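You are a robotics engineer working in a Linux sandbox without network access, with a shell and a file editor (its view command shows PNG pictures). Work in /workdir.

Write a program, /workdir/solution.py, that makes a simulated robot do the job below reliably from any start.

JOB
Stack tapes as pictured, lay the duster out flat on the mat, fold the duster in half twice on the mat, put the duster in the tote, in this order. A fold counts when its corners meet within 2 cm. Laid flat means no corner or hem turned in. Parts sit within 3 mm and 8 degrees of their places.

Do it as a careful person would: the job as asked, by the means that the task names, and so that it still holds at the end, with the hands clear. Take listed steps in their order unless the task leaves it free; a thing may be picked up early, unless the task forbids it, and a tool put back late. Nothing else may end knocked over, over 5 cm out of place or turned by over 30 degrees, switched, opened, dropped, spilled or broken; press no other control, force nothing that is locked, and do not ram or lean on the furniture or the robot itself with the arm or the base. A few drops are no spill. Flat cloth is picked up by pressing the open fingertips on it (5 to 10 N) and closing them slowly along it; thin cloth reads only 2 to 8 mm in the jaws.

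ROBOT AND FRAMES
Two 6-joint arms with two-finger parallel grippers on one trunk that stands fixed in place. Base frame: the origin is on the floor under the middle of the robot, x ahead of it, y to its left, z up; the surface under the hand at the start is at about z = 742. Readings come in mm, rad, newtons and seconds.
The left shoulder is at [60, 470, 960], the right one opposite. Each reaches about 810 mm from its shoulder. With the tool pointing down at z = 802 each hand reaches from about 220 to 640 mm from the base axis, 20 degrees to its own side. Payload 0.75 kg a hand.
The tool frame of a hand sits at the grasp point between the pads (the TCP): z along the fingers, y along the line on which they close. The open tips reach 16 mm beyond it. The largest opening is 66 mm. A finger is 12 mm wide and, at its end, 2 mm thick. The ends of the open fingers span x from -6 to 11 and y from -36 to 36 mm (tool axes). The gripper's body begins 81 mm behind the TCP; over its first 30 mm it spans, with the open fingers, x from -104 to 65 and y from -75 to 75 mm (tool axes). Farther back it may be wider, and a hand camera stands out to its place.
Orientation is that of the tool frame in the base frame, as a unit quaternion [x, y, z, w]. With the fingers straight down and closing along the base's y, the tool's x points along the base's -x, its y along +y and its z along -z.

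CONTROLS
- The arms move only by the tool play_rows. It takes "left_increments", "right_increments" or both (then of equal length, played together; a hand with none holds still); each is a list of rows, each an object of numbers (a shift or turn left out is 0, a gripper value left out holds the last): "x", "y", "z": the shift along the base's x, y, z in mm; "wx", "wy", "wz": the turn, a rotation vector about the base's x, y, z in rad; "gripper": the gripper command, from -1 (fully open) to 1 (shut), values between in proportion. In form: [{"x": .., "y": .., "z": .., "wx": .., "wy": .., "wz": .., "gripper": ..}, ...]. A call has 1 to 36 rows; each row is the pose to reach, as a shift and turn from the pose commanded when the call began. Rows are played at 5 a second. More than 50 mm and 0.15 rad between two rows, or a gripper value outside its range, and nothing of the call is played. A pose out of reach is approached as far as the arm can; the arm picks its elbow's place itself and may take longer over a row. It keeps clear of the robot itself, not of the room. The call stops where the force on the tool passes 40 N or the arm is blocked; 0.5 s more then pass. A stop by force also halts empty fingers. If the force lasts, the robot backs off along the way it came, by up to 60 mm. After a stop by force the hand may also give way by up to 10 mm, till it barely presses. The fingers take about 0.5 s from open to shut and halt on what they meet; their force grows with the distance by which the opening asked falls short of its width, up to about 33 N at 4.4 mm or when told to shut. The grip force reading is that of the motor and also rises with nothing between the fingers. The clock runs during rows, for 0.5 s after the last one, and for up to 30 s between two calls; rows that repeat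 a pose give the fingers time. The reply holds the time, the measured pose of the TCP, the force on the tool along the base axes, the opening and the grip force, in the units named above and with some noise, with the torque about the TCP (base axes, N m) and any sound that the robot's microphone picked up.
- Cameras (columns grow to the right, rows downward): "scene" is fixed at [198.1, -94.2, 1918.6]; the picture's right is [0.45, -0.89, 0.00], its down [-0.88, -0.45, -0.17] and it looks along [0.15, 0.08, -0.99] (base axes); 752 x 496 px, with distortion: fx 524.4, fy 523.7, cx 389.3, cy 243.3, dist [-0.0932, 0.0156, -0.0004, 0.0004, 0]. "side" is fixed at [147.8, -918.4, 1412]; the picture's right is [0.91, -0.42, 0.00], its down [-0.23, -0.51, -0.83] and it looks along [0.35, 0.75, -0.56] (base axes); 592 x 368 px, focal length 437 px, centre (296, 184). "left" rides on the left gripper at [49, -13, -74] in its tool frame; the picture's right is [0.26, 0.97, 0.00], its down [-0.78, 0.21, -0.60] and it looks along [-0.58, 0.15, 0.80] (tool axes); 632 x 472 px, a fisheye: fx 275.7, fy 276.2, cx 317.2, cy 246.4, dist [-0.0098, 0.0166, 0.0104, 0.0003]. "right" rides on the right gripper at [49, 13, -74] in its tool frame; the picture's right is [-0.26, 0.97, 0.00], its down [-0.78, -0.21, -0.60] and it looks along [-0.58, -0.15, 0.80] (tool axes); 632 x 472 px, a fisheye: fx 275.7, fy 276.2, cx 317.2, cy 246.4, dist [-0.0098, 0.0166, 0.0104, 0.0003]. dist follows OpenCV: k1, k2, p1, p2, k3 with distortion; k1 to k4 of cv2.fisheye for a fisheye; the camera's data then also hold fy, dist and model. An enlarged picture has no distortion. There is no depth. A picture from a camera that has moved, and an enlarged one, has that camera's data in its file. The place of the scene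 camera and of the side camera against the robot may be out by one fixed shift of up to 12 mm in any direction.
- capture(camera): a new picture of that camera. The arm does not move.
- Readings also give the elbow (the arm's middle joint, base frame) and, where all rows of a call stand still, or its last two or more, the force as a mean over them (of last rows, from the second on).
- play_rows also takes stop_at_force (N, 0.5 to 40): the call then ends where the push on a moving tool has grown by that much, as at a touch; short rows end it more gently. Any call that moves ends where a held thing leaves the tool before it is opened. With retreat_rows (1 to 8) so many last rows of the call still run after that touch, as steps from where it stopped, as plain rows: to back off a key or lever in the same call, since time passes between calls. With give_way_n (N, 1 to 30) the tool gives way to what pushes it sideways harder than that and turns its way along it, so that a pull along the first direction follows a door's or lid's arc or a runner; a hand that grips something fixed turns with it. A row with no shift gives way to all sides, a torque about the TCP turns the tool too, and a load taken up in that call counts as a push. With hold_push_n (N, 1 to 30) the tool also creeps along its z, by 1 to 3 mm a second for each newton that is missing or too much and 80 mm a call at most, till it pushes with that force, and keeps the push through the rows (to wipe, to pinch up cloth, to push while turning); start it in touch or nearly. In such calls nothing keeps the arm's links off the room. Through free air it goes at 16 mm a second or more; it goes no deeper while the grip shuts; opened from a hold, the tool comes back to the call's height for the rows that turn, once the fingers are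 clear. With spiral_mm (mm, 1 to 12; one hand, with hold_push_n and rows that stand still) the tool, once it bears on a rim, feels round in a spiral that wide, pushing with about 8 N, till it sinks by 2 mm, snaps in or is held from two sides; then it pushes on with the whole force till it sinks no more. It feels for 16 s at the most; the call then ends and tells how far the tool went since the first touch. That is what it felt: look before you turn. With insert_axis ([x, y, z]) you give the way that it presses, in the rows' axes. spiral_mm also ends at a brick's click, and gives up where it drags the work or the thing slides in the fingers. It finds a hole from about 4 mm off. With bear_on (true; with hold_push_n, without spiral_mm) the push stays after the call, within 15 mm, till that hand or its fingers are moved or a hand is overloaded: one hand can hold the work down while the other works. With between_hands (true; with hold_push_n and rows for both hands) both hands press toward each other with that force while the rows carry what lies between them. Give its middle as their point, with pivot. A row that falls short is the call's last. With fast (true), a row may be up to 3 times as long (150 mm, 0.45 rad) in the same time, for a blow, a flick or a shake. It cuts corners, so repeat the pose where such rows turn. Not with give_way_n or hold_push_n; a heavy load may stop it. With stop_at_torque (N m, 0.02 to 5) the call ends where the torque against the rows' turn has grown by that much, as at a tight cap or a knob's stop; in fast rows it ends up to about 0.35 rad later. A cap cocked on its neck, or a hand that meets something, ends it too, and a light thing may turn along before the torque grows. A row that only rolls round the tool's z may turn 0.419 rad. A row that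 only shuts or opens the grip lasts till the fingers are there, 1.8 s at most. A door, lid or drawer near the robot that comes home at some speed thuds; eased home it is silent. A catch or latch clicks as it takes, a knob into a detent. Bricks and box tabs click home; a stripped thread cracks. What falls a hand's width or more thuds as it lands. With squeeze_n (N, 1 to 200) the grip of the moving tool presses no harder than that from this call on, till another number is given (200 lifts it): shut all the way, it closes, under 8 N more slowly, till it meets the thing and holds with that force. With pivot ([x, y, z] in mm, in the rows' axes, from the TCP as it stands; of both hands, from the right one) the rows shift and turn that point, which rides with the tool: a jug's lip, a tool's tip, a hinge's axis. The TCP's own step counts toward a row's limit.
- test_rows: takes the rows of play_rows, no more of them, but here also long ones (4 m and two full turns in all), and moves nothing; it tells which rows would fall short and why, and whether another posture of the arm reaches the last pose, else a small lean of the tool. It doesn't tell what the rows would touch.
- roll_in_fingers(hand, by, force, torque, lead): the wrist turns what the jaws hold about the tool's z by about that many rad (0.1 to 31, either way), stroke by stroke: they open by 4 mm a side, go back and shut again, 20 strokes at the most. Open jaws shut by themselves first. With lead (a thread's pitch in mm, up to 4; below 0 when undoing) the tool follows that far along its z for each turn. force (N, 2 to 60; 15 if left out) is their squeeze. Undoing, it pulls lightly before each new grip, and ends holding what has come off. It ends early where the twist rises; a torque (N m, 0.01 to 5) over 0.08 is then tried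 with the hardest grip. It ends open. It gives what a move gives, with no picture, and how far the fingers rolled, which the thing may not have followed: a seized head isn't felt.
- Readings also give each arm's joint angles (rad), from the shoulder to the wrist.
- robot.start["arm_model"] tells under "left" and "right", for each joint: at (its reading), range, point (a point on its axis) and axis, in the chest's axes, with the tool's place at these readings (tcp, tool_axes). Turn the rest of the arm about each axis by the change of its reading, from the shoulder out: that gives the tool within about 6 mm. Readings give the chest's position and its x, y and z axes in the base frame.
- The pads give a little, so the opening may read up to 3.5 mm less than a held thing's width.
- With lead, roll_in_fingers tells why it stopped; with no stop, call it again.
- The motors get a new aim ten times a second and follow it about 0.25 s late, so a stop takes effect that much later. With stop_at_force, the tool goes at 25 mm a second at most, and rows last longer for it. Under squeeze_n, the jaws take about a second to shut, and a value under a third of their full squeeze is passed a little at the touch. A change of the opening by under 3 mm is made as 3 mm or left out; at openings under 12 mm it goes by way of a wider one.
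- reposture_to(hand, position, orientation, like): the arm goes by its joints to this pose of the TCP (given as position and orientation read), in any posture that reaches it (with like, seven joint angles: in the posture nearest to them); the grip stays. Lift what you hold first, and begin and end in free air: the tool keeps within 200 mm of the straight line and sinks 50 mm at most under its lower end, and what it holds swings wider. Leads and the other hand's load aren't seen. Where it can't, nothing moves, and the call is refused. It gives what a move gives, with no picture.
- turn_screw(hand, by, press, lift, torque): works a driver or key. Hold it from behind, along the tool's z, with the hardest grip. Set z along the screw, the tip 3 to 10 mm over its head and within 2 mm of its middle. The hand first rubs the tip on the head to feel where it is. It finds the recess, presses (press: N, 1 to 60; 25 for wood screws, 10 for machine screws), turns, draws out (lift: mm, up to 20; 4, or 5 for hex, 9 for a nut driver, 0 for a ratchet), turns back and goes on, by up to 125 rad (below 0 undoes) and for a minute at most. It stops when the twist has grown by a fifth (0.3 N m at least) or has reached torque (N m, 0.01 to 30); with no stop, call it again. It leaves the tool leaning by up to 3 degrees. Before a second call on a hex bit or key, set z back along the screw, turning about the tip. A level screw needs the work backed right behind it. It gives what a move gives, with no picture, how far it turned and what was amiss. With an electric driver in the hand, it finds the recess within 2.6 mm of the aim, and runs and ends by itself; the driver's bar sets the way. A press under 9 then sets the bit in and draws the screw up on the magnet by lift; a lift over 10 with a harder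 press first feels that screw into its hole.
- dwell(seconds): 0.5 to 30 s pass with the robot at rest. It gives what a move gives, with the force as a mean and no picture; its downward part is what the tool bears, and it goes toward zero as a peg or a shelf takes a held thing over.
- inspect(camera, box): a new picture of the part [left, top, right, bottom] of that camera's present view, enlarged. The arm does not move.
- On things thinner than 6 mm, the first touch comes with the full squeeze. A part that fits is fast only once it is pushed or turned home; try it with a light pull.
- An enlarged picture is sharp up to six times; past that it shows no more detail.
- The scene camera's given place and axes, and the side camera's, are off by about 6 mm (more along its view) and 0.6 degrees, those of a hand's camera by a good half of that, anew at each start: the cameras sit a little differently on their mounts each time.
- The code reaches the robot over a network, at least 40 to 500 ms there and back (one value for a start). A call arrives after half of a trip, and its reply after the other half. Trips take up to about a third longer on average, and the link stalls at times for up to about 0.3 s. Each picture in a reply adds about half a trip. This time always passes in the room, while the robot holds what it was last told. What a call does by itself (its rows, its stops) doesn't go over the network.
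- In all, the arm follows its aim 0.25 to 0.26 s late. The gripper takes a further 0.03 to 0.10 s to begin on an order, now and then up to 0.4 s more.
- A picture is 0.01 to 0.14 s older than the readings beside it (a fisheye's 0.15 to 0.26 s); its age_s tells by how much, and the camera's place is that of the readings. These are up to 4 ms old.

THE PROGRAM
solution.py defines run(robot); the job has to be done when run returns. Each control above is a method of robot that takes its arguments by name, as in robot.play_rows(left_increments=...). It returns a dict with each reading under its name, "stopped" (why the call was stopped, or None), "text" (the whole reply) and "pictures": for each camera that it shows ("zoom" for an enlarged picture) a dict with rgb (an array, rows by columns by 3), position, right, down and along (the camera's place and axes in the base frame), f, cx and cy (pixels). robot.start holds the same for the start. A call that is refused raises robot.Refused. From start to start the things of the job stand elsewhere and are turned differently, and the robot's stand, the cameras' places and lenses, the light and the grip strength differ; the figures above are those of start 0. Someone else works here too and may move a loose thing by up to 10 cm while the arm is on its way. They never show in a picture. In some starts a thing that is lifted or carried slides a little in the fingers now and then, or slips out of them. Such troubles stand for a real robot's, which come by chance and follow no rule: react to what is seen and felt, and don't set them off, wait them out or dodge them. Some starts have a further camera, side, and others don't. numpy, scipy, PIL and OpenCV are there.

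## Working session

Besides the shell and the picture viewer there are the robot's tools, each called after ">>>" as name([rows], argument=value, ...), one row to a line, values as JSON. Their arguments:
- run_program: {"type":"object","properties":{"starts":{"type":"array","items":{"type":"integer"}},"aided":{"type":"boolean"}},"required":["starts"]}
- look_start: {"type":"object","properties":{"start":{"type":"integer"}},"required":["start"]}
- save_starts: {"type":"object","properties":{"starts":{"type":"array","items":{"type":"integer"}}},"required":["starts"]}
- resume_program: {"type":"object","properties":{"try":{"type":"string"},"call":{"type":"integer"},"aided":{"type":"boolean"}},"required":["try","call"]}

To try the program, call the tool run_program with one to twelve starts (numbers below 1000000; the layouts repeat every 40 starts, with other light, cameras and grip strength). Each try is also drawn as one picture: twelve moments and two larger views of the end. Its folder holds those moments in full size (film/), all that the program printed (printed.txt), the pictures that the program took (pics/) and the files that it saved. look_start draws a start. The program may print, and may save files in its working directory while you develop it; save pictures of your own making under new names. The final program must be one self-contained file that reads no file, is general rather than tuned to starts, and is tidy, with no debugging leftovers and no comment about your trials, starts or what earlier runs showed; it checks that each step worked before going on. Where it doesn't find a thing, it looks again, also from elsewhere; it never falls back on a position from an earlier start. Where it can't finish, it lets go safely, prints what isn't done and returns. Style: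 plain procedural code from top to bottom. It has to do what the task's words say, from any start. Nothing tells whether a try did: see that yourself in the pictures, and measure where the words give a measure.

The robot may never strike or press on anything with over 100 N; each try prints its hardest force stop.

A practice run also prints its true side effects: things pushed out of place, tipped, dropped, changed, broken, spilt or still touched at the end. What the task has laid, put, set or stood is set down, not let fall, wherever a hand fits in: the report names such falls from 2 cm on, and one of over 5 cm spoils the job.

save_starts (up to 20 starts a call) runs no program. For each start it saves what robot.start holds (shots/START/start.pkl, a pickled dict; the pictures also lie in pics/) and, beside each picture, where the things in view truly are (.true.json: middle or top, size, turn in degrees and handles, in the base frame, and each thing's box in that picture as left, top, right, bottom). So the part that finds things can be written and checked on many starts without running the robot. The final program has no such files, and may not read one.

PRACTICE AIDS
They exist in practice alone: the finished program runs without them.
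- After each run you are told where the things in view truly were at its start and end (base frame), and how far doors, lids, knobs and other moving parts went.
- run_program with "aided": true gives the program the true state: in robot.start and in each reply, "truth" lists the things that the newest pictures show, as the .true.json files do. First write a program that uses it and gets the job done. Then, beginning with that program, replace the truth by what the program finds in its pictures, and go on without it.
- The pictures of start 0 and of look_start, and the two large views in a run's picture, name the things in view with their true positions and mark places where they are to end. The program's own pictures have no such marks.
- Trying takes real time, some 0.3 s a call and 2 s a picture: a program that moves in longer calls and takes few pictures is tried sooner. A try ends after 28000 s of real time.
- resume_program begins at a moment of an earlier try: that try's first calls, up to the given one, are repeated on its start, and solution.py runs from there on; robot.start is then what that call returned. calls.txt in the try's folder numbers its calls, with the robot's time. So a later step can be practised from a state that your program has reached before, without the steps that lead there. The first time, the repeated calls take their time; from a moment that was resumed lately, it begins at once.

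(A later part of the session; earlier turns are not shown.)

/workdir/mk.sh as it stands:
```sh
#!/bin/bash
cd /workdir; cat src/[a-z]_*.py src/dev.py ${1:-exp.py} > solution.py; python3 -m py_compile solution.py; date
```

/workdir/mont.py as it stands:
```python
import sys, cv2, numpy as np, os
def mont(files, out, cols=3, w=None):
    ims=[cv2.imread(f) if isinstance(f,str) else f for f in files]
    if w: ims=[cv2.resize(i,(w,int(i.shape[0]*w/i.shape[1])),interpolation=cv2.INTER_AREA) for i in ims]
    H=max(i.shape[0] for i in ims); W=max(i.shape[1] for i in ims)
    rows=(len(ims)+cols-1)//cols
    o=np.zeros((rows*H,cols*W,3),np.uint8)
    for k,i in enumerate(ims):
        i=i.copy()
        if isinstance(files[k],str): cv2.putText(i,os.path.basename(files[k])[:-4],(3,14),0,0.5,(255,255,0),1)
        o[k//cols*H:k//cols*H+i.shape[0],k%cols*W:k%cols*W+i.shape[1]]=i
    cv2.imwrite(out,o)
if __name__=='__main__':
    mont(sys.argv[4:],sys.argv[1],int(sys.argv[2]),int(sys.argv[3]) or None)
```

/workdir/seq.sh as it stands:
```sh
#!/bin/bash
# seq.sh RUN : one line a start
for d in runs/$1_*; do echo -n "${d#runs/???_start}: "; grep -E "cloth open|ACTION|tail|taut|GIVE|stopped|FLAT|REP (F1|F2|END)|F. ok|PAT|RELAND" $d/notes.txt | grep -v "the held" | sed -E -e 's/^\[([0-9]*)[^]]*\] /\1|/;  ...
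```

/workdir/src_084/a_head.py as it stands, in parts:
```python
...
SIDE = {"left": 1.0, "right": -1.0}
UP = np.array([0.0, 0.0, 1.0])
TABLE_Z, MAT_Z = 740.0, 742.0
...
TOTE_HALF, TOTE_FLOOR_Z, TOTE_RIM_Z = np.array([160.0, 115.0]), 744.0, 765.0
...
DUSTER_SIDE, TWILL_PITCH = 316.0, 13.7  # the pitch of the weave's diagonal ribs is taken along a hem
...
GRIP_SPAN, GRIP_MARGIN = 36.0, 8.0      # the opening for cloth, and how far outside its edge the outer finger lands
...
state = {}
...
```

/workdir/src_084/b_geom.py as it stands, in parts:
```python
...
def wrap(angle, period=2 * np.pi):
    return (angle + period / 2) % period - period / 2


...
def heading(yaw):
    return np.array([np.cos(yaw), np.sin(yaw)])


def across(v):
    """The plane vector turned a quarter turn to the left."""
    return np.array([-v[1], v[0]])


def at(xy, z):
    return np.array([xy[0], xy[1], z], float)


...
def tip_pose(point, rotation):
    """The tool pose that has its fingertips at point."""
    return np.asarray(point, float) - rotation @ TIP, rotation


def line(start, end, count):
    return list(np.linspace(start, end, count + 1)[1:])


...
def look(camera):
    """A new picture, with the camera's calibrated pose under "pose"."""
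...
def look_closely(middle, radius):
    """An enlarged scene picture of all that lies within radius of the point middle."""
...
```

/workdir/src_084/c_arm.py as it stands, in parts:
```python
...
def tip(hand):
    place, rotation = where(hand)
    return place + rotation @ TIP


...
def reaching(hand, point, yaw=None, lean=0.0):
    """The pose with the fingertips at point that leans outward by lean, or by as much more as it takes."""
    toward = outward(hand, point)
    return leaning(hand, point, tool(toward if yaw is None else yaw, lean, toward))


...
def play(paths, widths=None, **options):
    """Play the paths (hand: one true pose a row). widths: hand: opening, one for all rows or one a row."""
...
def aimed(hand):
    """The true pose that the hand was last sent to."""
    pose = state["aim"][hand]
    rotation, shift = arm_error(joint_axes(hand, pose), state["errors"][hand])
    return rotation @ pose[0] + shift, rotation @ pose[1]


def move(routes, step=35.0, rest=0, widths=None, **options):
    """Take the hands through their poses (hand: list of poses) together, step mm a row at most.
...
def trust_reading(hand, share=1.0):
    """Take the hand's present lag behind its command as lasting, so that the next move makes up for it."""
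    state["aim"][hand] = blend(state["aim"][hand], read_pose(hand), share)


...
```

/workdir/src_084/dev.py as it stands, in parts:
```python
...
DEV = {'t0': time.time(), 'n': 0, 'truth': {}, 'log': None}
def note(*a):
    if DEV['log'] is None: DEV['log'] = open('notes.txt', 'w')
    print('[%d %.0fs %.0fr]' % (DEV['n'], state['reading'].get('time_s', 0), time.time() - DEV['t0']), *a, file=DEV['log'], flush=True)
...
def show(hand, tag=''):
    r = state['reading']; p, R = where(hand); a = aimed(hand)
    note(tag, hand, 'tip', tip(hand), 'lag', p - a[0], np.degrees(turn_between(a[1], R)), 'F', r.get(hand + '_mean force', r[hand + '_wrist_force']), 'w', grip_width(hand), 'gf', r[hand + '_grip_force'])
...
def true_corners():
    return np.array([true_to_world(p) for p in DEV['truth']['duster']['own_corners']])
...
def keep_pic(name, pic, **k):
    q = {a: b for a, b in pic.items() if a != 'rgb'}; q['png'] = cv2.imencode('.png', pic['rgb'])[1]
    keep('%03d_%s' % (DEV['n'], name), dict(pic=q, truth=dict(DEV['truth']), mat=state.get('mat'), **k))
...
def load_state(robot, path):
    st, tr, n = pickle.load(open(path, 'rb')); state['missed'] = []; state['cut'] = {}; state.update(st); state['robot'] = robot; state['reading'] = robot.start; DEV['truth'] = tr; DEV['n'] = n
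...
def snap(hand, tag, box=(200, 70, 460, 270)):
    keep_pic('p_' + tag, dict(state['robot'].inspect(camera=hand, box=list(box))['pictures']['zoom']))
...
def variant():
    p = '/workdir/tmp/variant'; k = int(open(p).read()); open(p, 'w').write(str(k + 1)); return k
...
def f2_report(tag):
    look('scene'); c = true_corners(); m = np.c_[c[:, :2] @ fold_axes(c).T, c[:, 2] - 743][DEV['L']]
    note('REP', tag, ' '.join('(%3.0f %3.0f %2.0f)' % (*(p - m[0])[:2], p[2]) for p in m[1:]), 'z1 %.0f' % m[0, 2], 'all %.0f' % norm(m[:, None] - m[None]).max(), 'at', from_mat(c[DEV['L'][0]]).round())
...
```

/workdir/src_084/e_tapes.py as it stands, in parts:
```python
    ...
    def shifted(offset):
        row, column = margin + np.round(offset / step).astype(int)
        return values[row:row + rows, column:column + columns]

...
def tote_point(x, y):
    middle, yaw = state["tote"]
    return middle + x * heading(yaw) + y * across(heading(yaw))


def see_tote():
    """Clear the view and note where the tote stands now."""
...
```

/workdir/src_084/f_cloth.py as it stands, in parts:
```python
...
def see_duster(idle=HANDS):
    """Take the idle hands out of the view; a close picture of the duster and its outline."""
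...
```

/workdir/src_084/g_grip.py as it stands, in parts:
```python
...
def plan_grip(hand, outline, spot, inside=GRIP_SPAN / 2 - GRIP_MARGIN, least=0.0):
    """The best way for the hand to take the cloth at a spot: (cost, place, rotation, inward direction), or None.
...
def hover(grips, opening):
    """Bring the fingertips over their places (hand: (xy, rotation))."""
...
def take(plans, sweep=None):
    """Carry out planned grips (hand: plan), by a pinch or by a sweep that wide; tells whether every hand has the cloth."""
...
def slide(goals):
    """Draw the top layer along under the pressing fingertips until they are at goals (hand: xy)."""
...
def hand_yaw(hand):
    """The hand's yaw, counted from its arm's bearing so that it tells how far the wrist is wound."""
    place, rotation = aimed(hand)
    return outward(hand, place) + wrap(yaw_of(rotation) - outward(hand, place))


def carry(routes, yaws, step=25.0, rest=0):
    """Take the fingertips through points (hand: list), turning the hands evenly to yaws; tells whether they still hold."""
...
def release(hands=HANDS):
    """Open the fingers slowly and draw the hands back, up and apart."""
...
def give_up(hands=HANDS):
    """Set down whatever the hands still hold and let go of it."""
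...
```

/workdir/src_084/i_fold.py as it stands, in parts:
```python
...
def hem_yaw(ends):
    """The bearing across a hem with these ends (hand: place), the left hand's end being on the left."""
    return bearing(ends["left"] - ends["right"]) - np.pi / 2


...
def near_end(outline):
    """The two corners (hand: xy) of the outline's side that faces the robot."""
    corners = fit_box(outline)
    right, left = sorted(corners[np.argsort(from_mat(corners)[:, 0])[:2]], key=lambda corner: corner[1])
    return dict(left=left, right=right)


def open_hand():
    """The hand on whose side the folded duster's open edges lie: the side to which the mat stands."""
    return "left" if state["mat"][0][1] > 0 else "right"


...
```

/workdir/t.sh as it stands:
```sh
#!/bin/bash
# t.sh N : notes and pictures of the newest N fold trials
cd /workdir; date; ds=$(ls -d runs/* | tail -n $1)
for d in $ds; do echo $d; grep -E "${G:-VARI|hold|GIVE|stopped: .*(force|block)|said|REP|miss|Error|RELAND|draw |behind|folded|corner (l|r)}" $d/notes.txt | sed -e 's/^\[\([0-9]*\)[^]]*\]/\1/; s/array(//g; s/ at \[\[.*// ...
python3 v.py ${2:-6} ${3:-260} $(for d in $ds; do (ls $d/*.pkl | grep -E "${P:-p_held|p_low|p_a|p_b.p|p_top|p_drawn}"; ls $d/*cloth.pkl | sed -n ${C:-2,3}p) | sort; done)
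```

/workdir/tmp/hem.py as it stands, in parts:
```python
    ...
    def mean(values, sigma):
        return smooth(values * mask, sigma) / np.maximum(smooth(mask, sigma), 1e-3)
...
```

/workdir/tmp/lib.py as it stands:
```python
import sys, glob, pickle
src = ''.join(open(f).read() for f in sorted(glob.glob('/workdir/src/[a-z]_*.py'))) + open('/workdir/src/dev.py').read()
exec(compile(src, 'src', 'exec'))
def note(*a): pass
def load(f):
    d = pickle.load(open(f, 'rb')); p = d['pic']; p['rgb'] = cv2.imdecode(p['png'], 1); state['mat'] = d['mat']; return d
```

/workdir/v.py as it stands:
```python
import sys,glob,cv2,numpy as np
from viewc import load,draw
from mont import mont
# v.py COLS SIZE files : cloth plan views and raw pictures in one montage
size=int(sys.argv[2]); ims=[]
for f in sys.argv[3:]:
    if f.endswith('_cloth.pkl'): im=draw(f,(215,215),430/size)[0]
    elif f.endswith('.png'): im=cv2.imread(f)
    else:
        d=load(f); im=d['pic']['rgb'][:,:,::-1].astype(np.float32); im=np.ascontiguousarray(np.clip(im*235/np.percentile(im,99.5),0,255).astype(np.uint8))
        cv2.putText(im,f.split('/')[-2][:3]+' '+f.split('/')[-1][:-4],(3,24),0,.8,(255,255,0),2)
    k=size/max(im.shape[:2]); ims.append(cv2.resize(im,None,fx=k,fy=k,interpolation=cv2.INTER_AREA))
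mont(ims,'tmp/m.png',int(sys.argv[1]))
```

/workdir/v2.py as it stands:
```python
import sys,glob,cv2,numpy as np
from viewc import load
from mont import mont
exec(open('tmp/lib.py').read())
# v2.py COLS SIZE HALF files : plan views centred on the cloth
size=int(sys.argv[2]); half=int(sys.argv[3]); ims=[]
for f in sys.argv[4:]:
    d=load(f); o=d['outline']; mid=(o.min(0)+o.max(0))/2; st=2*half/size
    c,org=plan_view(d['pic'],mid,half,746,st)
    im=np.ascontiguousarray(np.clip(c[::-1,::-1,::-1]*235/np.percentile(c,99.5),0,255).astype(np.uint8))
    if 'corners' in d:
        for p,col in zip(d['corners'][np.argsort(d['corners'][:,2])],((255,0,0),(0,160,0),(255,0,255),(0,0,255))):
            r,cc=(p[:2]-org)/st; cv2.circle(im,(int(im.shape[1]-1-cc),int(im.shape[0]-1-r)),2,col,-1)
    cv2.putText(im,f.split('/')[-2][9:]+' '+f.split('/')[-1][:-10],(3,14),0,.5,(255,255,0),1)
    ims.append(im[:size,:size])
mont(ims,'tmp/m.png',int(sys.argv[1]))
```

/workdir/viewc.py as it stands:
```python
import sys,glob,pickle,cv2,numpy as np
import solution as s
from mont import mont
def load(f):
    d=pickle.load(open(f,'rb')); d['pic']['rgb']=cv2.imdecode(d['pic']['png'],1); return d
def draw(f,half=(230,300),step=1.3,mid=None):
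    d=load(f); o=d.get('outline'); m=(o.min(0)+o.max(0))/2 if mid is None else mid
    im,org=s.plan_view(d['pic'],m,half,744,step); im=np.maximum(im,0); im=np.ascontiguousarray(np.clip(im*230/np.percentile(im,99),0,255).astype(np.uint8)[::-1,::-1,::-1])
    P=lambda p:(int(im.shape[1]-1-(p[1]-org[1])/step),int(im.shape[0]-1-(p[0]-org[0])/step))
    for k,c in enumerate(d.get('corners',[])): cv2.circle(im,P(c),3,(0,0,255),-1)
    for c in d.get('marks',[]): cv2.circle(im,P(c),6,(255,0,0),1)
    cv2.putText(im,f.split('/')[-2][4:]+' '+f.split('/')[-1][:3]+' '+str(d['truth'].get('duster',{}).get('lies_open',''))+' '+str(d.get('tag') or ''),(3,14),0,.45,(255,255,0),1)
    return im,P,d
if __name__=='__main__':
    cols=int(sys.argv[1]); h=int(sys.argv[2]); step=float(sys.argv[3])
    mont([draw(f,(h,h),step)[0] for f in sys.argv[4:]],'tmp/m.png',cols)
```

```bash
cd /workdir; cat > exp.py <<'EOF'
def tote_by_crease(outline, span, flip):
    ends = near_end(outline)
    yaw = hem_yaw(ends)
    plan = plan_grip("right", outline, ((ends["left"] + ends["right"]) / 2 + 10 * heading(yaw), yaw, 0.02), span / 2 - GRIP_MARGIN)
    if not plan or not take({"right": plan}, span):
        return give_up(["right"])
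    snap('right', 'tote', (150, 60, 480, 320)); f2_report('held')
    free, start = DUSTER_SIDE / 2 - span + GRIP_MARGIN, tip("right")[:2]
    if not carry({"right": [at(start + 25 * heading(yaw), MAT_Z + free - 20), at(start + 50 * heading(yaw), MAT_Z + free + 55)]}, {"right": hand_yaw("right")}, 20):
        return give_up(["right"])
    yaws = {"right": hand_yaw("right") + wrap(state["tote"][1] - yaw)}
    X = (lambda x: 90 - x) if flip else (lambda x: x)
    carry({"right": line(tip("right"), at(tote_point(X(125), 0), MAT_Z + free + 55), 4)}, yaws, 20, 3)
    f2_report('hung'); snap('right', 'hung', (100, 60, 530, 400)); keep_pic('p_side', look_closely(tip('right') - 60 * UP, 130))
    if 'side' in state['robot'].start['pictures']: keep_pic('p_side', look('side'))
    for stops in (((122, free + 25), (100, free - 2), (45, free - 30), (5, 45)), ((-12, 14),)):
        trust_reading("right", 0.7)
        carry({"right": [at(tote_point(X(x), 0), TOTE_FLOOR_Z + height) for x, height in stops]}, yaws, 12, 1)
    f2_report('landed'); snap('right', 'low', (150, 60, 480, 320))
    release(["right"])


@guarded
def run(robot):
    V = [(60, True), (40, True), (60, False)][variant()]
    load_state(robot, '/workdir/runs/083_start3/380_state.pkl'); note('VARI', V); DEV['L'] = [3, 0, 1, 2]
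    see_tote(); o = see_duster()[1]; f2_report('F2')
    tote_by_crease(o, *V)
    o = see_duster()[1]; f2_report('END')
EOF
echo 0 > tmp/variant; ./mk.sh
```

```text
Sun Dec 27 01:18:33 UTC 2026
```

>>> resume_program(try="083_start3", call=380, aided=true)

```text
start 3: the program ran to its end; ended at 672 s after 39 calls; force stops 0; side effects: none; picture: runs/086_start3/film.png
truly, at the start (base frame, mm): black tape roll middle [424.0, 278.0, 749.0], turned 124.0 degrees; red tape roll middle [339.0, 471.0, 749.0], turned -166.0 degrees; green tape roll middle [475.0, 504.0, 749.0], turned 110.0 degrees; yellow tape roll middle [316.0, 306.0, 749.0], turned 169.0 degrees; duster middle [578.0, 340.0, 758.0], its own corners [[629.0, 381.0, 741.0], [667.0, 300.0, 755.0], [513.0, 340.0, 741.0], [504.0, 439.0, 741.0]], 25% lying open; mat top [468.0, 32.0, 742.0], turned -90.0 degrees; tote top [513.0, -303.0, 744.0], turned -90.0 degrees; tote middle [468.0, -303.0, 782.0], turned -90.0 degrees
truly, at the end (base frame, mm): black tape roll middle [351.0, -304.0, 753.0], turned 63.0 degrees; red tape roll middle [353.0, -302.0, 772.0], turned 105.0 degrees; green tape roll middle [353.0, -303.0, 791.0], turned 16.0 degrees; yellow tape roll middle [352.0, -304.0, 810.0], turned 111.0 degrees; duster middle [536.0, -299.0, 750.0], its own corners [[457.0, -227.0, 748.0], [470.0, -242.0, 745.0], [474.0, -225.0, 748.0], [452.0, -227.0, 753.0]], 26% lying open; mat top [468.0, 32.0, 742.0], turned -90.0 degrees; tote top [513.0, -303.0, 744.0], turned -90.0 degrees; wire hank middle [345.0, -781.0, 753.0], turned 90.0 degrees; wire hank middle [433.0, -824.0, 753.0], turned 90.0 degrees; wire hank middle [331.0, -868.0, 753.0], turned 90.0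 degrees; tote middle [468.0, -303.0, 782.0], turned -90.0 degrees; wire hank middle [438.0, -923.0, 753.0], turned 90.0 degrees
```

>>> resume_program(try="083_start3", call=380, aided=true)

```text
start 3: the program ran to its end; ended at 674 s after 40 calls; force stops 0; side effects: none; picture: runs/087_start3/film.png
truly, at the start (base frame, mm): black tape roll middle [424.0, 278.0, 749.0], turned 124.0 degrees; red tape roll middle [339.0, 471.0, 749.0], turned -166.0 degrees; green tape roll middle [475.0, 504.0, 749.0], turned 110.0 degrees; yellow tape roll middle [316.0, 306.0, 749.0], turned 169.0 degrees; duster middle [578.0, 340.0, 758.0], its own corners [[629.0, 381.0, 741.0], [667.0, 300.0, 755.0], [513.0, 340.0, 741.0], [504.0, 439.0, 741.0]], 25% lying open; mat top [468.0, 32.0, 742.0], turned -90.0 degrees; tote top [513.0, -303.0, 744.0], turned -90.0 degrees; tote middle [468.0, -303.0, 782.0], turned -90.0 degrees
truly, at the end (base frame, mm): black tape roll middle [351.0, -304.0, 753.0], turned 63.0 degrees; red tape roll middle [353.0, -302.0, 772.0], turned 105.0 degrees; green tape roll middle [353.0, -303.0, 791.0], turned 16.0 degrees; yellow tape roll middle [352.0, -304.0, 810.0], turned 111.0 degrees; duster middle [481.0, -295.0, 761.0], its own corners [[470.0, -228.0, 745.0], [485.0, -241.0, 746.0], [431.0, -272.0, 749.0], [425.0, -229.0, 772.0]], 19% lying open; mat top [468.0, 32.0, 742.0], turned -90.0 degrees; tote top [513.0, -303.0, 744.0], turned -90.0 degrees; wire hank middle [345.0, -781.0, 753.0], turned 90.0 degrees; wire hank middle [433.0, -824.0, 753.0], turned 90.0 degrees; wire hank middle [331.0, -868.0, 753.0], turned 90.0 degrees; tote middle [468.0, -303.0, 782.0], turned -90.0 degrees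; wire hank middle [438.0, -923.0, 753.0], turned 90.0 degrees
```

>>> resume_program(try="083_start3", call=380, aided=true)

```text
start 3: the program ran to its end; ended at 674 s after 40 calls; force stops 0; side effects: none; picture: runs/088_start3/film.png
truly, at the start (base frame, mm): black tape roll middle [424.0, 278.0, 749.0], turned 124.0 degrees; red tape roll middle [339.0, 471.0, 749.0], turned -166.0 degrees; green tape roll middle [475.0, 504.0, 749.0], turned 110.0 degrees; yellow tape roll middle [316.0, 306.0, 749.0], turned 169.0 degrees; duster middle [578.0, 340.0, 758.0], its own corners [[629.0, 381.0, 741.0], [667.0, 300.0, 755.0], [513.0, 340.0, 741.0], [504.0, 439.0, 741.0]], 25% lying open; mat top [468.0, 32.0, 742.0], turned -90.0 degrees; tote top [513.0, -303.0, 744.0], turned -90.0 degrees; tote middle [468.0, -303.0, 782.0], turned -90.0 degrees
truly, at the end (base frame, mm): black tape roll middle [351.0, -304.0, 753.0], turned 63.0 degrees; red tape roll middle [353.0, -302.0, 772.0], turned 105.0 degrees; green tape roll middle [353.0, -303.0, 791.0], turned 16.0 degrees; yellow tape roll middle [352.0, -304.0, 810.0], turned 111.0 degrees; duster middle [486.0, -299.0, 751.0], its own corners [[565.0, -227.0, 745.0], [566.0, -229.0, 746.0], [552.0, -218.0, 747.0], [542.0, -231.0, 745.0]], 25% lying open; mat top [468.0, 32.0, 742.0], turned -90.0 degrees; tote top [513.0, -303.0, 744.0], turned -90.0 degrees; wire hank middle [345.0, -781.0, 753.0], turned 90.0 degrees; wire hank middle [433.0, -824.0, 753.0], turned 90.0 degrees; wire hank middle [331.0, -868.0, 753.0], turned 90.0 degrees; tote middle [468.0, -303.0, 782.0], turned -90.0 degrees
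```

```bash
cd /workdir; G="VARI|take|REP|stopped|GIVE|swept|lifted|said" P="p_tote|p_hung|p_low|p_side" C=2 ./t.sh 3 5 320
```

```text
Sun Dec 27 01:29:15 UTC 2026
runs/086_start3
380 VARI (60, True)
384 REP F2 (  3  -4  2) (  8 -11  4) (  7  -8  6) z1 0 all 14 at [-18.  72.]
384 take {'right': ([-81.0, -67.0], 32, 0.0)} 60
397 stopped: stopped in row 3 (right hand): the held thing left the tool; the commanded pose is now the measured one
399 stopped: stopped in row 2 (right hand): the held thing left the tool; the commanded pose is now the measured one
400 swept {'right': '-3/0/0 -1/1/-0 -3/2/-0 -0/2/-0 -3/2/0 -1/3/1'}
402 lifted right tip [412.9 -22.7 767.1] lag [ 0. -0.  0.] [ 0. -0.  0.] F [1.8, 1.7, -5.2] w 6.7 gf 19.8
404 REP held (  3  -3  2) (  6 -11  4) ( -6  -5  7) z1 0 all 13 at [-19.  71.]
407 REP hung (  5   2 51) ( 15  -5 51) ( 20   6 64) z1 50 all 25 at [ -23. -265.]
412 REP landed (  8   0  4) ( 20 -14  2) ( 24   3  5) z1 9 all 25 at [ -18. -260.]
419 REP END (  5   0  5) ( 18 -15  2) ( 22   2  5) z1 10 all 25 at [ -16. -259.]
runs/087_start3
380 VARI (40, True)
384 REP F2 (  3  -4  2) (  8 -11  4) (  7  -8  6) z1 0 all 14 at [-18.  72.]
384 take {'right': ([-89.0, -72.0], 32, 0.0)} 40
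399 stopped: stopped in row 3 (right hand): the held thing left the tool; the commanded pose is now the measured one
401 swept {'right': '0/0/-0 -2/0/-0 -2/1/-0 -1/2/0 -0/4/0 -2/6/-0'}
403 lifted right tip [401.9 -32.8 771.7] lag [0. 0. 0.] [-0. -0. -0.] F [2.0, 3.5, -5.2] w 8.0 gf 21.0
405 REP held (  4  -4  2) ( 11 -11  4) (  4  -4  7) z1 0 all 16 at [-18.  72.]
408 REP hung (103  34  3) (119  21  3) ( 43   6 54) z1 51 all 130 at [-101. -293.]
413 REP landed ( 40   1  2) ( 56 -12  4) (  4 -39 17) z1 36 all 66 at [ -38. -261.]
420 REP END ( 45   1  2) ( 60 -12  3) (  6 -43  6) z1 29 all 66 at [ -43. -261.]
runs/088_start3
380 VARI (60, False)
384 REP F2 (  3  -4  2) (  8 -11  4) (  7  -8  6) z1 0 all 14 at [-18.  72.]
384 take {'right': ([-81.0, -67.0], 32, 0.0)} 60
401 stopped: stopped in row 3 (right hand): the held thing left the tool; the commanded pose is now the measured one
401 swept {'right': '-2/0/-0 -0/1/-0 -0/1/-0 -3/1/-0 -2/1/-0 -1/3/1'}
403 lifted right tip [415.4 -18.3 775.4] lag [ 0. -0.  0.] [-0.  0. -0.] F [0.6, 1.5, -4.4] w 7.0 gf 16.4
405 REP held (  3  -3  2) (  5 -10  3) ( -5  -6  7) z1 0 all 12 at [-18.  72.]
408 REP hung (  7   2 42) ( 20  -1 44) ( 24  11 58) z1 41 all 31 at [ 137. -271.]
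413 REP landed ( 23   4  2) ( 24   2  3) ( 10  13  4) z1 2 all 24 at [  74. -263.]
420 REP END ( 23   4  2) ( 24   2  3) ( 10  13  4) z1 2 all 24 at [  74. -263.]
```

View /workdir/tmp/m.png

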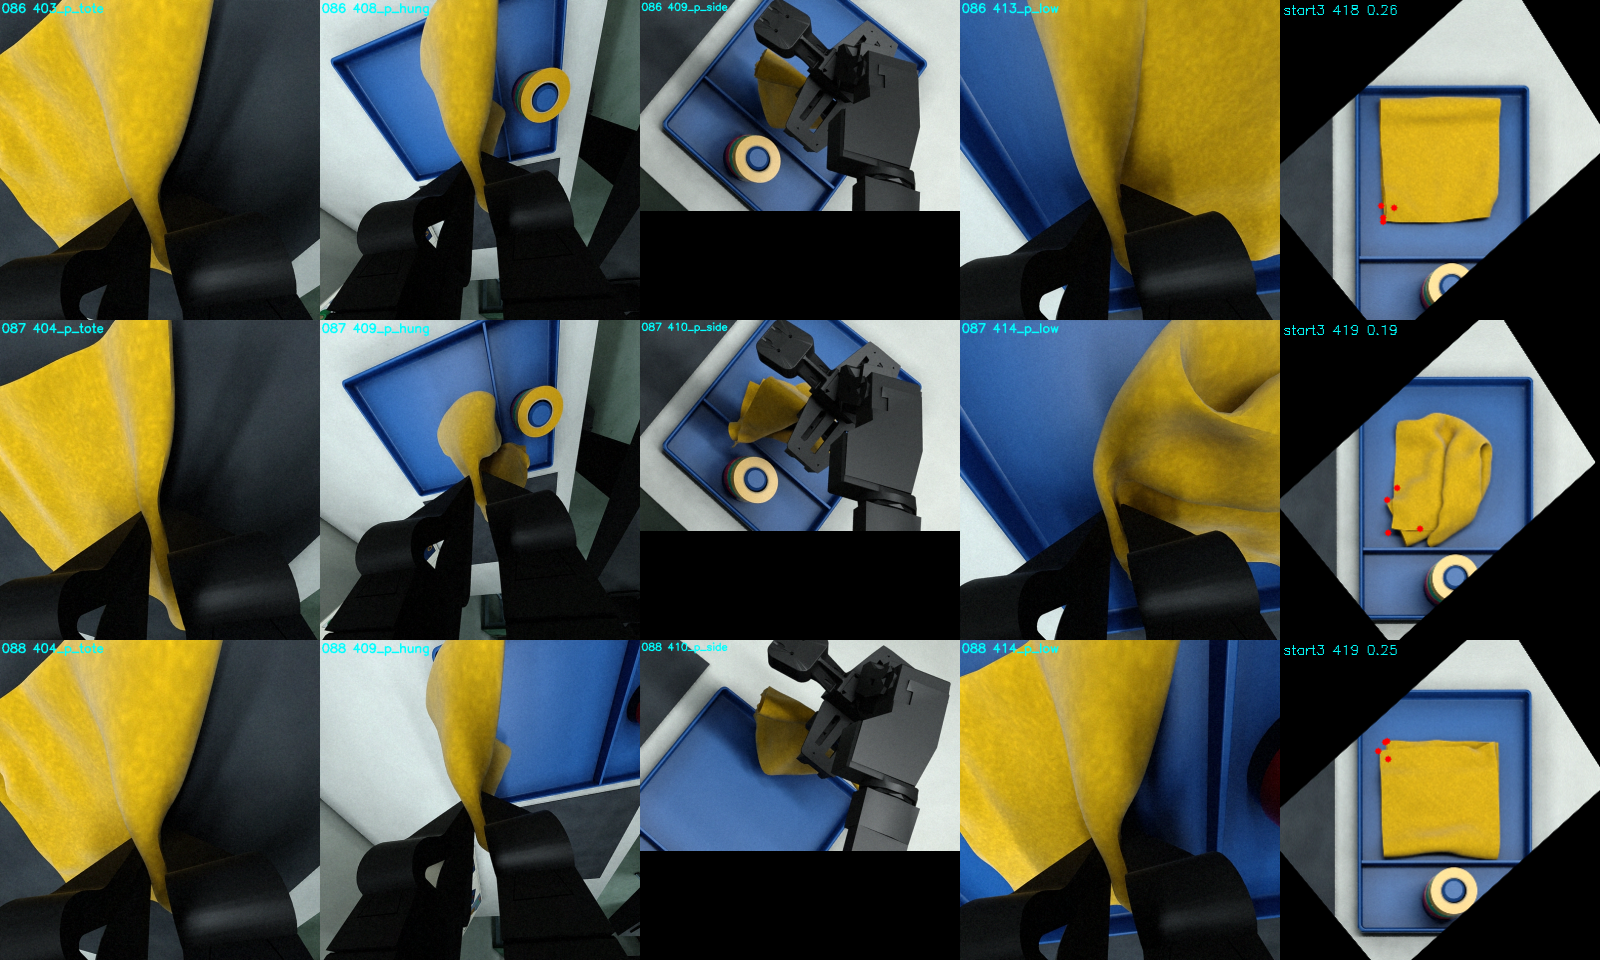

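```bash
cd /workdir; cat > exp.py <<'EOF'
def tote_by_crease(outline, span):
    ends = near_end(outline)
    yaw = hem_yaw(ends)
    plan = plan_grip("right", outline, ((ends["left"] + ends["right"]) / 2 + 10 * heading(yaw), yaw, 0.02), span / 2 - GRIP_MARGIN)
    if not plan or not take({"right": plan}, span):
        return give_up(["right"])
    f2_report('held')
    free, start = DUSTER_SIDE / 2 - span + GRIP_MARGIN + 14, tip("right")[:2]
    if not carry({"right": [at(start + 25 * heading(yaw), MAT_Z + free - 34), at(start + 50 * heading(yaw), MAT_Z + free + 45)]}, {"right": hand_yaw("right")}, 20):
        return give_up(["right"])
    yaws = {"right": hand_yaw("right") + wrap(state["tote"][1] - np.pi / 2 - yaw)}
    carry({"right": line(tip("right"), at(tote_point(45, -165), MAT_Z + free + 45), 5)}, yaws, 20, 3)
    a = heading(state['tote'][1] - np.pi / 2); DEV['axes'] = np.array([a, SIDE[open_hand()] * across(a)])
    f2_report('hung')
    for stops in (((-160, free + 8), (-105, free), (-70, free - 20), (-40, free - 48)), ((-10, 48), (20, 30)), ((38, 14),)):
        trust_reading("right", 0.7)
        carry({"right": [at(tote_point(45, y), TOTE_FLOOR_Z + height) for y, height in stops]}, yaws, 12, 1)
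        f2_report('stage')
    snap('right', 'low', (150, 60, 480, 320))
    release(["right"])
    return True


def nudge(point, by, push):
    rotation = reaching("right", at(point, MAT_Z))[1]
    hover({"right": (point, rotation)}, 0)
    for height in (32, 18):
        trust_reading("right"); move({"right": [tip_pose(at(point, MAT_Z + height), rotation)]}, 8)
    play({"right": [aimed("right")] * 6}, hold_push_n=push, insert_axis=[0, 0, -1])
    a = tip("right"); f2_report('pressed'); show('right')
    DEV['push'] = push; slide({"right": a[:2] + by})
    note('REP moved', DEV['axes'] @ (tip("right") - a)[:2], 'wanted', DEV['axes'] @ by)
    move({"right": [shifted("right", 0, 60)]}, 15)
    f2_report('nudged')


@guarded
def run(robot):
    V = [(60,), (66,)][variant()]
    load_state(robot, '/workdir/runs/083_start3/380_state.pkl'); note('VARI', V); DEV['L'] = [3, 0, 1, 2]
    see_tote(); o = see_duster()[1]; f2_report('F2')
    tote_by_crease(o, *V)
    o = see_duster()[1]; f2_report('END')
    c = true_corners()[DEV['L']][:, :2]
    nudge(c[3] - 25 * DEV['axes'].sum(0), c[:3].mean(0) - c[3], 2)
    o = see_duster()[1]
EOF
echo 0 > tmp/variant; ./mk.sh
```

```text
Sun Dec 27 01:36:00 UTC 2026
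```

>>> resume_program(try="083_start3", call=380, aided=true)

```text
start 3: the program ran to its end; ended at 694 s after 54 calls; force stops 0; side effects: none; picture: runs/089_start3/film.png
truly, at the start (base frame, mm): black tape roll middle [424.0, 278.0, 749.0], turned 124.0 degrees; red tape roll middle [339.0, 471.0, 749.0], turned -166.0 degrees; green tape roll middle [475.0, 504.0, 749.0], turned 110.0 degrees; yellow tape roll middle [316.0, 306.0, 749.0], turned 169.0 degrees; duster middle [578.0, 340.0, 758.0], its own corners [[629.0, 381.0, 741.0], [667.0, 300.0, 755.0], [513.0, 340.0, 741.0], [504.0, 439.0, 741.0]], 25% lying open; mat top [468.0, 32.0, 742.0], turned -90.0 degrees; tote top [513.0, -303.0, 744.0], turned -90.0 degrees; tote middle [468.0, -303.0, 782.0], turned -90.0 degrees
truly, at the end (base frame, mm): black tape roll middle [351.0, -304.0, 753.0], turned 63.0 degrees; red tape roll middle [353.0, -302.0, 772.0], turned 104.0 degrees; green tape roll middle [353.0, -303.0, 791.0], turned 16.0 degrees; yellow tape roll middle [352.0, -304.0, 810.0], turned 111.0 degrees; duster middle [508.0, -312.0, 749.0], its own corners [[580.0, -388.0, 748.0], [564.0, -405.0, 745.0], [574.0, -396.0, 749.0], [582.0, -387.0, 745.0]], 26% lying open; mat top [468.0, 32.0, 742.0], turned -90.0 degrees; tote top [513.0, -303.0, 744.0], turned -90.0 degrees; wire hank middle [345.0, -781.0, 753.0], turned 90.0 degrees; wire hank middle [433.0, -824.0, 753.0], turned 90.0 degrees; wire hank middle [331.0, -868.0, 753.0], turned 90.0 degrees; tote middle [468.0, -303.0, 782.0], turned -90.0 degrees; wire hank middle [438.0, -923.0, 753.0], turned 90.0 degrees; wire hank middle [336.0, -960.0, 753.0], turned 90.0 degrees
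```

>>> resume_program(try="083_start3", call=380, aided=true)

```text
start 3: the program ran to its end; ended at 699 s after 54 calls; force stops 0; side effects: none; picture: runs/090_start3/film.png
truly, at the start (base frame, mm): black tape roll middle [424.0, 278.0, 749.0], turned 124.0 degrees; red tape roll middle [339.0, 471.0, 749.0], turned -166.0 degrees; green tape roll middle [475.0, 504.0, 749.0], turned 110.0 degrees; yellow tape roll middle [316.0, 306.0, 749.0], turned 169.0 degrees; duster middle [578.0, 340.0, 758.0], its own corners [[629.0, 381.0, 741.0], [667.0, 300.0, 755.0], [513.0, 340.0, 741.0], [504.0, 439.0, 741.0]], 25% lying open; mat top [468.0, 32.0, 742.0], turned -90.0 degrees; tote top [513.0, -303.0, 744.0], turned -90.0 degrees; tote middle [468.0, -303.0, 782.0], turned -90.0 degrees
truly, at the end (base frame, mm): black tape roll middle [351.0, -304.0, 753.0], turned 63.0 degrees; red tape roll middle [353.0, -302.0, 772.0], turned 104.0 degrees; green tape roll middle [353.0, -303.0, 791.0], turned 16.0 degrees; yellow tape roll middle [352.0, -304.0, 810.0], turned 111.0 degrees; duster middle [508.0, -311.0, 750.0], its own corners [[563.0, -397.0, 746.0], [562.0, -403.0, 746.0], [570.0, -392.0, 749.0], [586.0, -380.0, 745.0]], 26% lying open; mat top [468.0, 32.0, 742.0], turned -90.0 degrees; tote top [513.0, -303.0, 744.0], turned -90.0 degrees; wire hank middle [345.0, -781.0, 753.0], turned 90.0 degrees; wire hank middle [433.0, -824.0, 753.0], turned 90.0 degrees; wire hank middle [331.0, -868.0, 753.0], turned 90.0 degrees; tote middle [468.0, -303.0, 782.0], turned -90.0 degrees; wire hank middle [438.0, -923.0, 753.0], turned 90.0 degrees; wire hank middle [336.0, -960.0, 753.0], turned 90.0 degrees
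```

```bash
cd /workdir; G="VARI|take|REP|stopped|GIVE|swept|lifted|said| tip |Error" P="p_tote|p_hung|p_low|p_side" C=2,3 ./t.sh 2 3 400
```

```text
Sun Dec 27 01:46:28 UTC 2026
runs/089_start3
380 VARI (60,)
384 REP F2 (  3  -4  2) (  8 -11  4) (  7  -8  6) z1 0 all 14 at [-18.  72.]
384 take {'right': ([-81.0, -67.0], 32, 0.0)} 60
388 near [ 0.1 -0.5  4.6] right tip [393.4 -34.7 746.6] lag [ 0.1 -0.4  3.5] [-0.1 -0.2 -0. ] F [-2.7, -4.0, 7.6] w 59.7 gf 0.1
401 swept {'right': '-2/1/0 2/1/-0 -2/1/0 -1/2/0 -3/2/0 -1/2/1'}
403 lifted right tip [418.3 -26.9 767.3] lag [0. 0. 0.] [ 0. -0. -0.] F [0.6, 1.0, -4.9] w 6.8 gf 18.7
404 REP held (  2  -4  3) (  6 -13  4) ( -5  -7  7) z1 0 all 14 at [-21.  70.]
407 REP hung (  6   3 49) ( 16  -3 50) ( 23   8 64) z1 47 all 30 at [ 100. -502.]
409 REP stage (  9  -5  2) ( 14  -7  2) (  3   1  5) z1 2 all 16 at [ 117. -430.]
411 REP stage (  0   0  6) (  4  -7  8) ( -8   2 10) z1 2 all 15 at [ 116. -422.]
413 REP stage ( -1  -0  7) (  1  -8  9) (-12   1 10) z1 2 all 16 at [ 114. -416.]
420 REP END ( -1  -0  6) (  2  -7  9) (-12   3 10) z1 2 all 17 at [ 114. -416.]
425 REP pressed ( -1  -0  6) (  2  -7  9) (-12   3 10) z1 2 all 17 at [ 114. -416.]
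425  right tip [ 566.6 -347.   752.6] lag [0. 0. 0.] [0. 0. 0.] F [-6.32, -1.41, 2.39] w 0.0 gf 26.0
429 REP moved [10.5 -5.9] wanted [12.3 -5.3]
431 REP nudged (  1  -2  5) ( 18 -18  2) (  9  -8  6) z1 2 all 25 at [ 114. -419.]
runs/090_start3
380 VARI (66,)
384 REP F2 (  3  -4  2) (  8 -11  4) (  7  -8  6) z1 0 all 14 at [-18.  72.]
384 take {'right': ([-78.0, -65.0], 32, 0.0)} 66
388 near [1.3 1.3 4.8] right tip [397.1 -31.3 746.8] lag [1.3 1.3 3.8] [ 0.1 -0.3 -0.1] F [-2.8, -4.2, 4.7] w 65.7 gf 0.1
398 stopped: stopped in row 3 (right hand): the held thing left the tool; the commanded pose is now the measured one
401 stopped: stopped in row 3 (right hand): the held thing left the tool; the commanded pose is now the measured one
401 swept {'right': '-2/0/-0 -3/0/-0 -3/0/-0 -2/1/-0 -0/2/-0 1/1/1'}
403 lifted right tip [421.2 -15.8 774.6] lag [0. 0. 0.] [-0.  0.  0.] F [1.0, 1.5, -4.9] w 6.8 gf 18.4
404 REP held (  5  -3  2) (  8 -10  3) ( -4  -2  6) z1 0 all 14 at [-18.  72.]
407 REP hung (  5   1 46) ( 19  -7 47) ( 32   0 64) z1 44 all 38 at [  96. -494.]
409 REP stage (  9 -16 22) ( 10 -16 23) ( -3 -10 27) z1 22 all 19 at [ 124. -455.]
411 REP stage (  6 -17  5) (  7 -16  7) ( -6  -8  9) z1 2 all 18 at [ 121. -417.]
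413 REP stage (  5 -18  6) (  5 -18  8) ( -9  -9  9) z1 2 all 20 at [ 118. -409.]
420 REP END (  6 -18  5) (  6 -17  7) ( -8  -9  8) z1 2 all 19 at [ 119. -409.]
425 REP pressed (  6 -18  5) (  6 -17  7) ( -8  -9  8) z1 2 all 19 at [ 119. -409.]
425  right tip [ 557.9 -344.9  750.7] lag [0. 0. 0.] [0. 0. 0.] F [-5.16, -1.28, 2.63] w 0.0 gf 25.5
429 REP moved [10.6 -3.5] wanted [12.  -2.6]
431 REP nudged ( 17 -23  3) ( 23 -24  3) ( 12 -16  6) z1 2 all 33 at [ 118. -412.]
```

View /workdir/tmp/m.png

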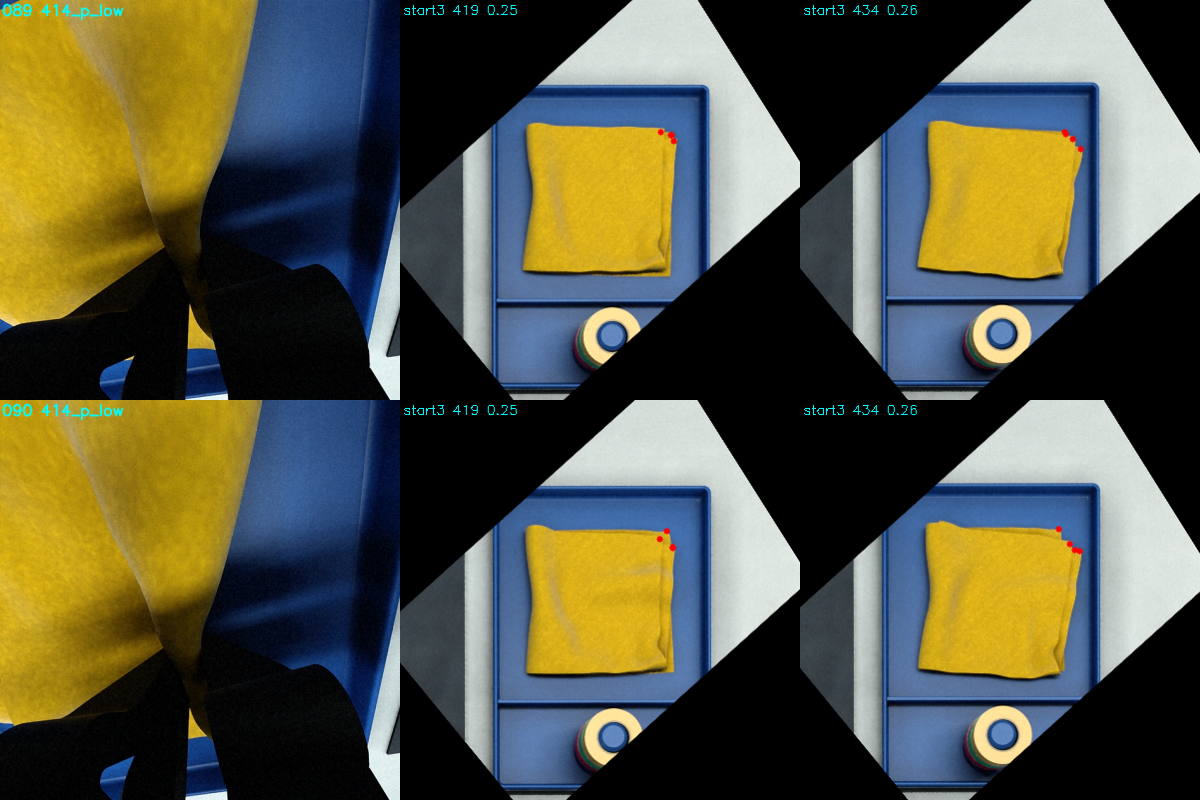

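```bash
cd /workdir; ./seq.sh 081 | sed -E 's/(FLAT:[0-9]*).*/\1/' | cut -c1-900; for s in 40 41 43 44 45 46 47 48 49 52; do grep -B1 -m1 "\] FLAT" runs/081_start$s/notes.txt | head -1 | cut -c1-190; grep -m1 "\] FLAT" runs/081_start$s/notes.txt | cut -c1-150; done
```

```text
40: .25@163 open .36@180 t327 S346T .39@209 hem S233F .73@242 hem S250T .98@268 s7 .98@282 FLAT:445
41: .26@168 open .45@186 t388 S272T .89@214 respread .98@249 s7 .98@263 FLAT:445
42: .22@168 open .43@186 t376 .43@191 t381 S357T .54@218 hem S239F .95@244 respread GU .91@301 hem S242T .95@326 p27 .95@338 s25 .95@352 p20 .97@369 s19 .97@383 p19 .98@400 p17 .98@412 hem S245F .96@439 p25 .96@456 s29 .96@470 p23 .95@485 p28 .95@502 p28 .95@519 hem S215T .95@544 p27 .96@560 p27 .96@576 s28 .96@590 s29 .96@604 p28 .97@621 p18 .97@636 hem S222T .96@665 open .41@681 t422 GU .13@702 t139 .20@707 open .32@725 t363 S388T     o = lay_flat(); note_weave(o); tc('FLAT') 
43: .24@166 open .45@184 t399 S358T .55@212 hem S249F .97@240 s12 .97@254 p17 .99@271 p9 .98@288 hem S231T .99@316 s8 1.00@330 p7 1.00@347 FLAT:443
44: .26@165 open .30@181 t369 S312T .67@210 hem S249F .96@237 respread .95@273 p9 .97@290 p10 .98@306 FLAT:442
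45: .25@180 open .39@197 t363 S322T .52@221 hem S227F GU .27@247 hem S219T .65@279 hem S224F .96@304 p13 .97@319 hem S234F .98@347 p10 .96@364 respread .91@400 hem S239T .97@429 p9 .97@446 s11 .97@460 FLAT:439
46: .26@176 open .34@193 t352 S356T .57@219 hem S228F .96@244 s19 .95@258 s20 .94@272 s17 .95@286 p17 .94@303 s7 .94@317 s6 .93@331 s8 .93@345 respread .93@381 hem S244F .98@407 s22 .98@421 p13 .98@436 hem S235F .97@463 s11 .96@477 s9 .98@491 p17 .99@506 p10 .98@523 FLAT:441
47: .26@166 open .45@181 t399 S338T .69@206 hem GU .33@229 open .35@244 t330 S312T .48@274 open .40@289 t404 S344T .60@315 hem S222F .96@344 s9 .97@358 p11 .97@375 FLAT:441
48: .25@171 open .43@187 t399 S382T .47@218 hem GU .47@238 hem S228F .98@265 p21 .99@282 p9 .99@299 s8 .99@313 FLAT:443
49: .25@169 open .41@187 t346 S293T .69@213 hem S250F .96@238 FLAT:436
52: .28@166 open .33@181 t335 S357T .46@216 hem S258F .58@248 hem S226T .86@277 hem S214F .96@303 p8 .94@320 p6 .96@337 p17 .97@354 p7 .95@371 hem S248F .96@400 p13 .94@417 p6 .94@432 p13 .96@447 p9 .98@461 respread .93@511 hem S248F .99@537 p5 .99@554 FLAT:445
57: <l the force on> <l the force on> .24@187 open .37@204 t360 S387T .52@234 hem S236F .89@265 hem S233F .95@291 p27 .96@308 s16 .97@322 p8 .98@335 s12 .97@349 s13 .97@363 p7 .97@376 open .36@394 t390 S362T .51@419 open .39@438 t422 .41@443 t412 S376T .54@472 open .38@488 t274 .39@493 open .49@511 t396 S382T .54@538 hem S205F .76@569 hem S176F <r the force on> <r the arm was > <r the force on> .21@592 open .33@609 t351 .35@614 t327 .33@619 t345 .35@624 open .43@641 t371 S348T .50@666 open .39@684 t332 .29@689 t300 .42@693 t338 S335T .51@718 open .42@736 t345 .43@741 t336 S351T .33@769 open .31@786 t348 .08@791 t147 .22@796 open .36@814 t331 S329T .47@842 open .39@860 t311 .39@865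 t319 .26@869 t316 .30@874 open .35@893 t304 .08@898 t162 .21@903 open .30@918 t289 .33@923 t287 .33@927 t286 .38@932 open .47@949 t407 S381T .54@981 hem S241F     o = lay_flat(); note_weave(o); tc('FLAT') 
[282 626s 630r] flat? open 0.984 sides [315.1 311.7 310.8 315.2] gaps [3.5 1.1 3.7 1.3] stray 4.0 at [[-135.0, 159.0], [-126.0, -156.0], [186.0, -145.0], [180.0, 165.0]]
[287 626s 635r] FLAT [[-125, -157, 743], [-132, 158, 746], [179, 168, 743], [189, -141, 741]] spread 445
[263 462s 479r] flat? open 0.978 sides [319.7 307.7 311.9 308.7] gaps [3.4 1.1 0.3 6.2] stray 8.2 at [[-134.0, 171.0], [-131.0, -149.0], [177.0, -147.0], [174.0, 165.0]]
[268 462s 483r] FLAT [[175, -147, 746], [-139, -147, 746], [-140, 167, 743], [172, 159, 743]] spread 445
[347 601s 631r] flat? open 1.001 sides [318.3 317.7 309.9 319.9] gaps [6.1 6.5 3.  0.8] stray 4.6 at [[-158.0, 143.0], [-157.0, -176.0], [160.0, -167.0], [162.0, 143.0]]
[352 601s 634r] FLAT [[-151, 141, 746], [162, 142, 748], [153, -167, 757], [-153, -169, 748]] spread 443
[306 533s 640r] flat? open 0.983 sides [311.2 313.1 312.2 318.3] gaps [5.3 3.1 4.5 2.8] stray 6.7 at [[-145.0, 166.0], [-137.0, -145.0], [176.0, -139.0], [173.0, 173.0]]
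[311 533s 643r] FLAT [[-140, -141, 743], [-139, 166, 743], [174, 170, 743], [172, -137, 743]] spread 442
[460 884s 998r] flat? open 0.973 sides [310.6 306.5 312.  318.8] gaps [2.4 3.5 6.4 4.5] stray 6.2 at [[-152.0, 159.0], [-148.0, -151.0], [159.0, -149.0], [167.0, 163.0]]
[465 884s 1002r] FLAT [[160, 164, 748], [-151, 159, 746], [-143, -153, 751], [164, -138, 743]] spread 439
[523 905s 1106r] flat? open 0.980 sides [317.5 307.7 307.9 320.1] gaps [7.6 3.1 4.4 4.1] stray 7.8 at [[-162.0, 139.0], [-159.0, -179.0], [149.0, -166.0], [158.0, 141.0]]
[528 905s 1110r] FLAT [[152, 140, 749], [143, -173, 745], [-154, -177, 751], [-156, 134, 747]] spread 441
[375 762s 852r] flat? open 0.975 sides [314.3 309.2 317.1 305.8] gaps [4.5 1.9 6.4 1.2] stray 8.1 at [[-154.0, 167.0], [-157.0, -147.0], [152.0, -146.0], [152.0, 171.0]]
[380 762s 856r] FLAT [[150, 170, 749], [-154, 152, 743], [-160, -144, 751], [145, -140, 752]] spread 441
[313 514s 568r] flat? open 0.989 sides [318.5 313.6 307.8 317.4] gaps [4.7 0.4 5.8 0.5] stray 4.2 at [[-140.0, 181.0], [-131.0, -137.0], [182.0, -139.0], [178.0, 169.0]]
[318 514s 571r] FLAT [[-132, -138, 743], [183, -132, 742], [177, 171, 745], [-136, 175, 749]] spread 443
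[238 419s 419r] flat? open 0.961 sides [306.5 315.8 311.2 308.1] gaps [2.8 4.5 3.4 3.8] stray 4.9 at [[-156.0, -135.0], [150.0, -145.0], [155.0, 170.0], [-156.0, 173.0]]
[243 419s 423r] FLAT [[-152, -138, 743], [147, -144, 743], [152, 172, 743], [-159, 166, 744]] spread 436
[554 1030s 1303r] flat? open 0.993 sides [317.8 311.2 314.8 316.8] gaps [4.6 4.7 2.9 1.5] stray 5.0 at [[-175.0, 166.0], [-150.0, -150.0], [161.0, -133.0], [142.0, 181.0]]
[559 1030s 1330r] FLAT [[139, 183, 743], [-173, 164, 754], [-155, -145, 743], [159, -132, 743]] spread 445
```

```bash
cd /workdir; python3 v2.py 8 240 215 $(for s in 42:244 42:326 42:412 42:439 42:544 42:636 42:665 43:240 44:237 44:273 45:304 45:347 45:364 45:400 45:429 46:244 46:381 46:407 46:463 47:344 48:265 49:238 52:277 52:303 52:400 52:511 52:537 57:265 57:291 57:376 40:268 41:249; do ls runs/081_start${s%:*}/${s#*:}_cloth.pkl; done)
```

```text
(no output)
```

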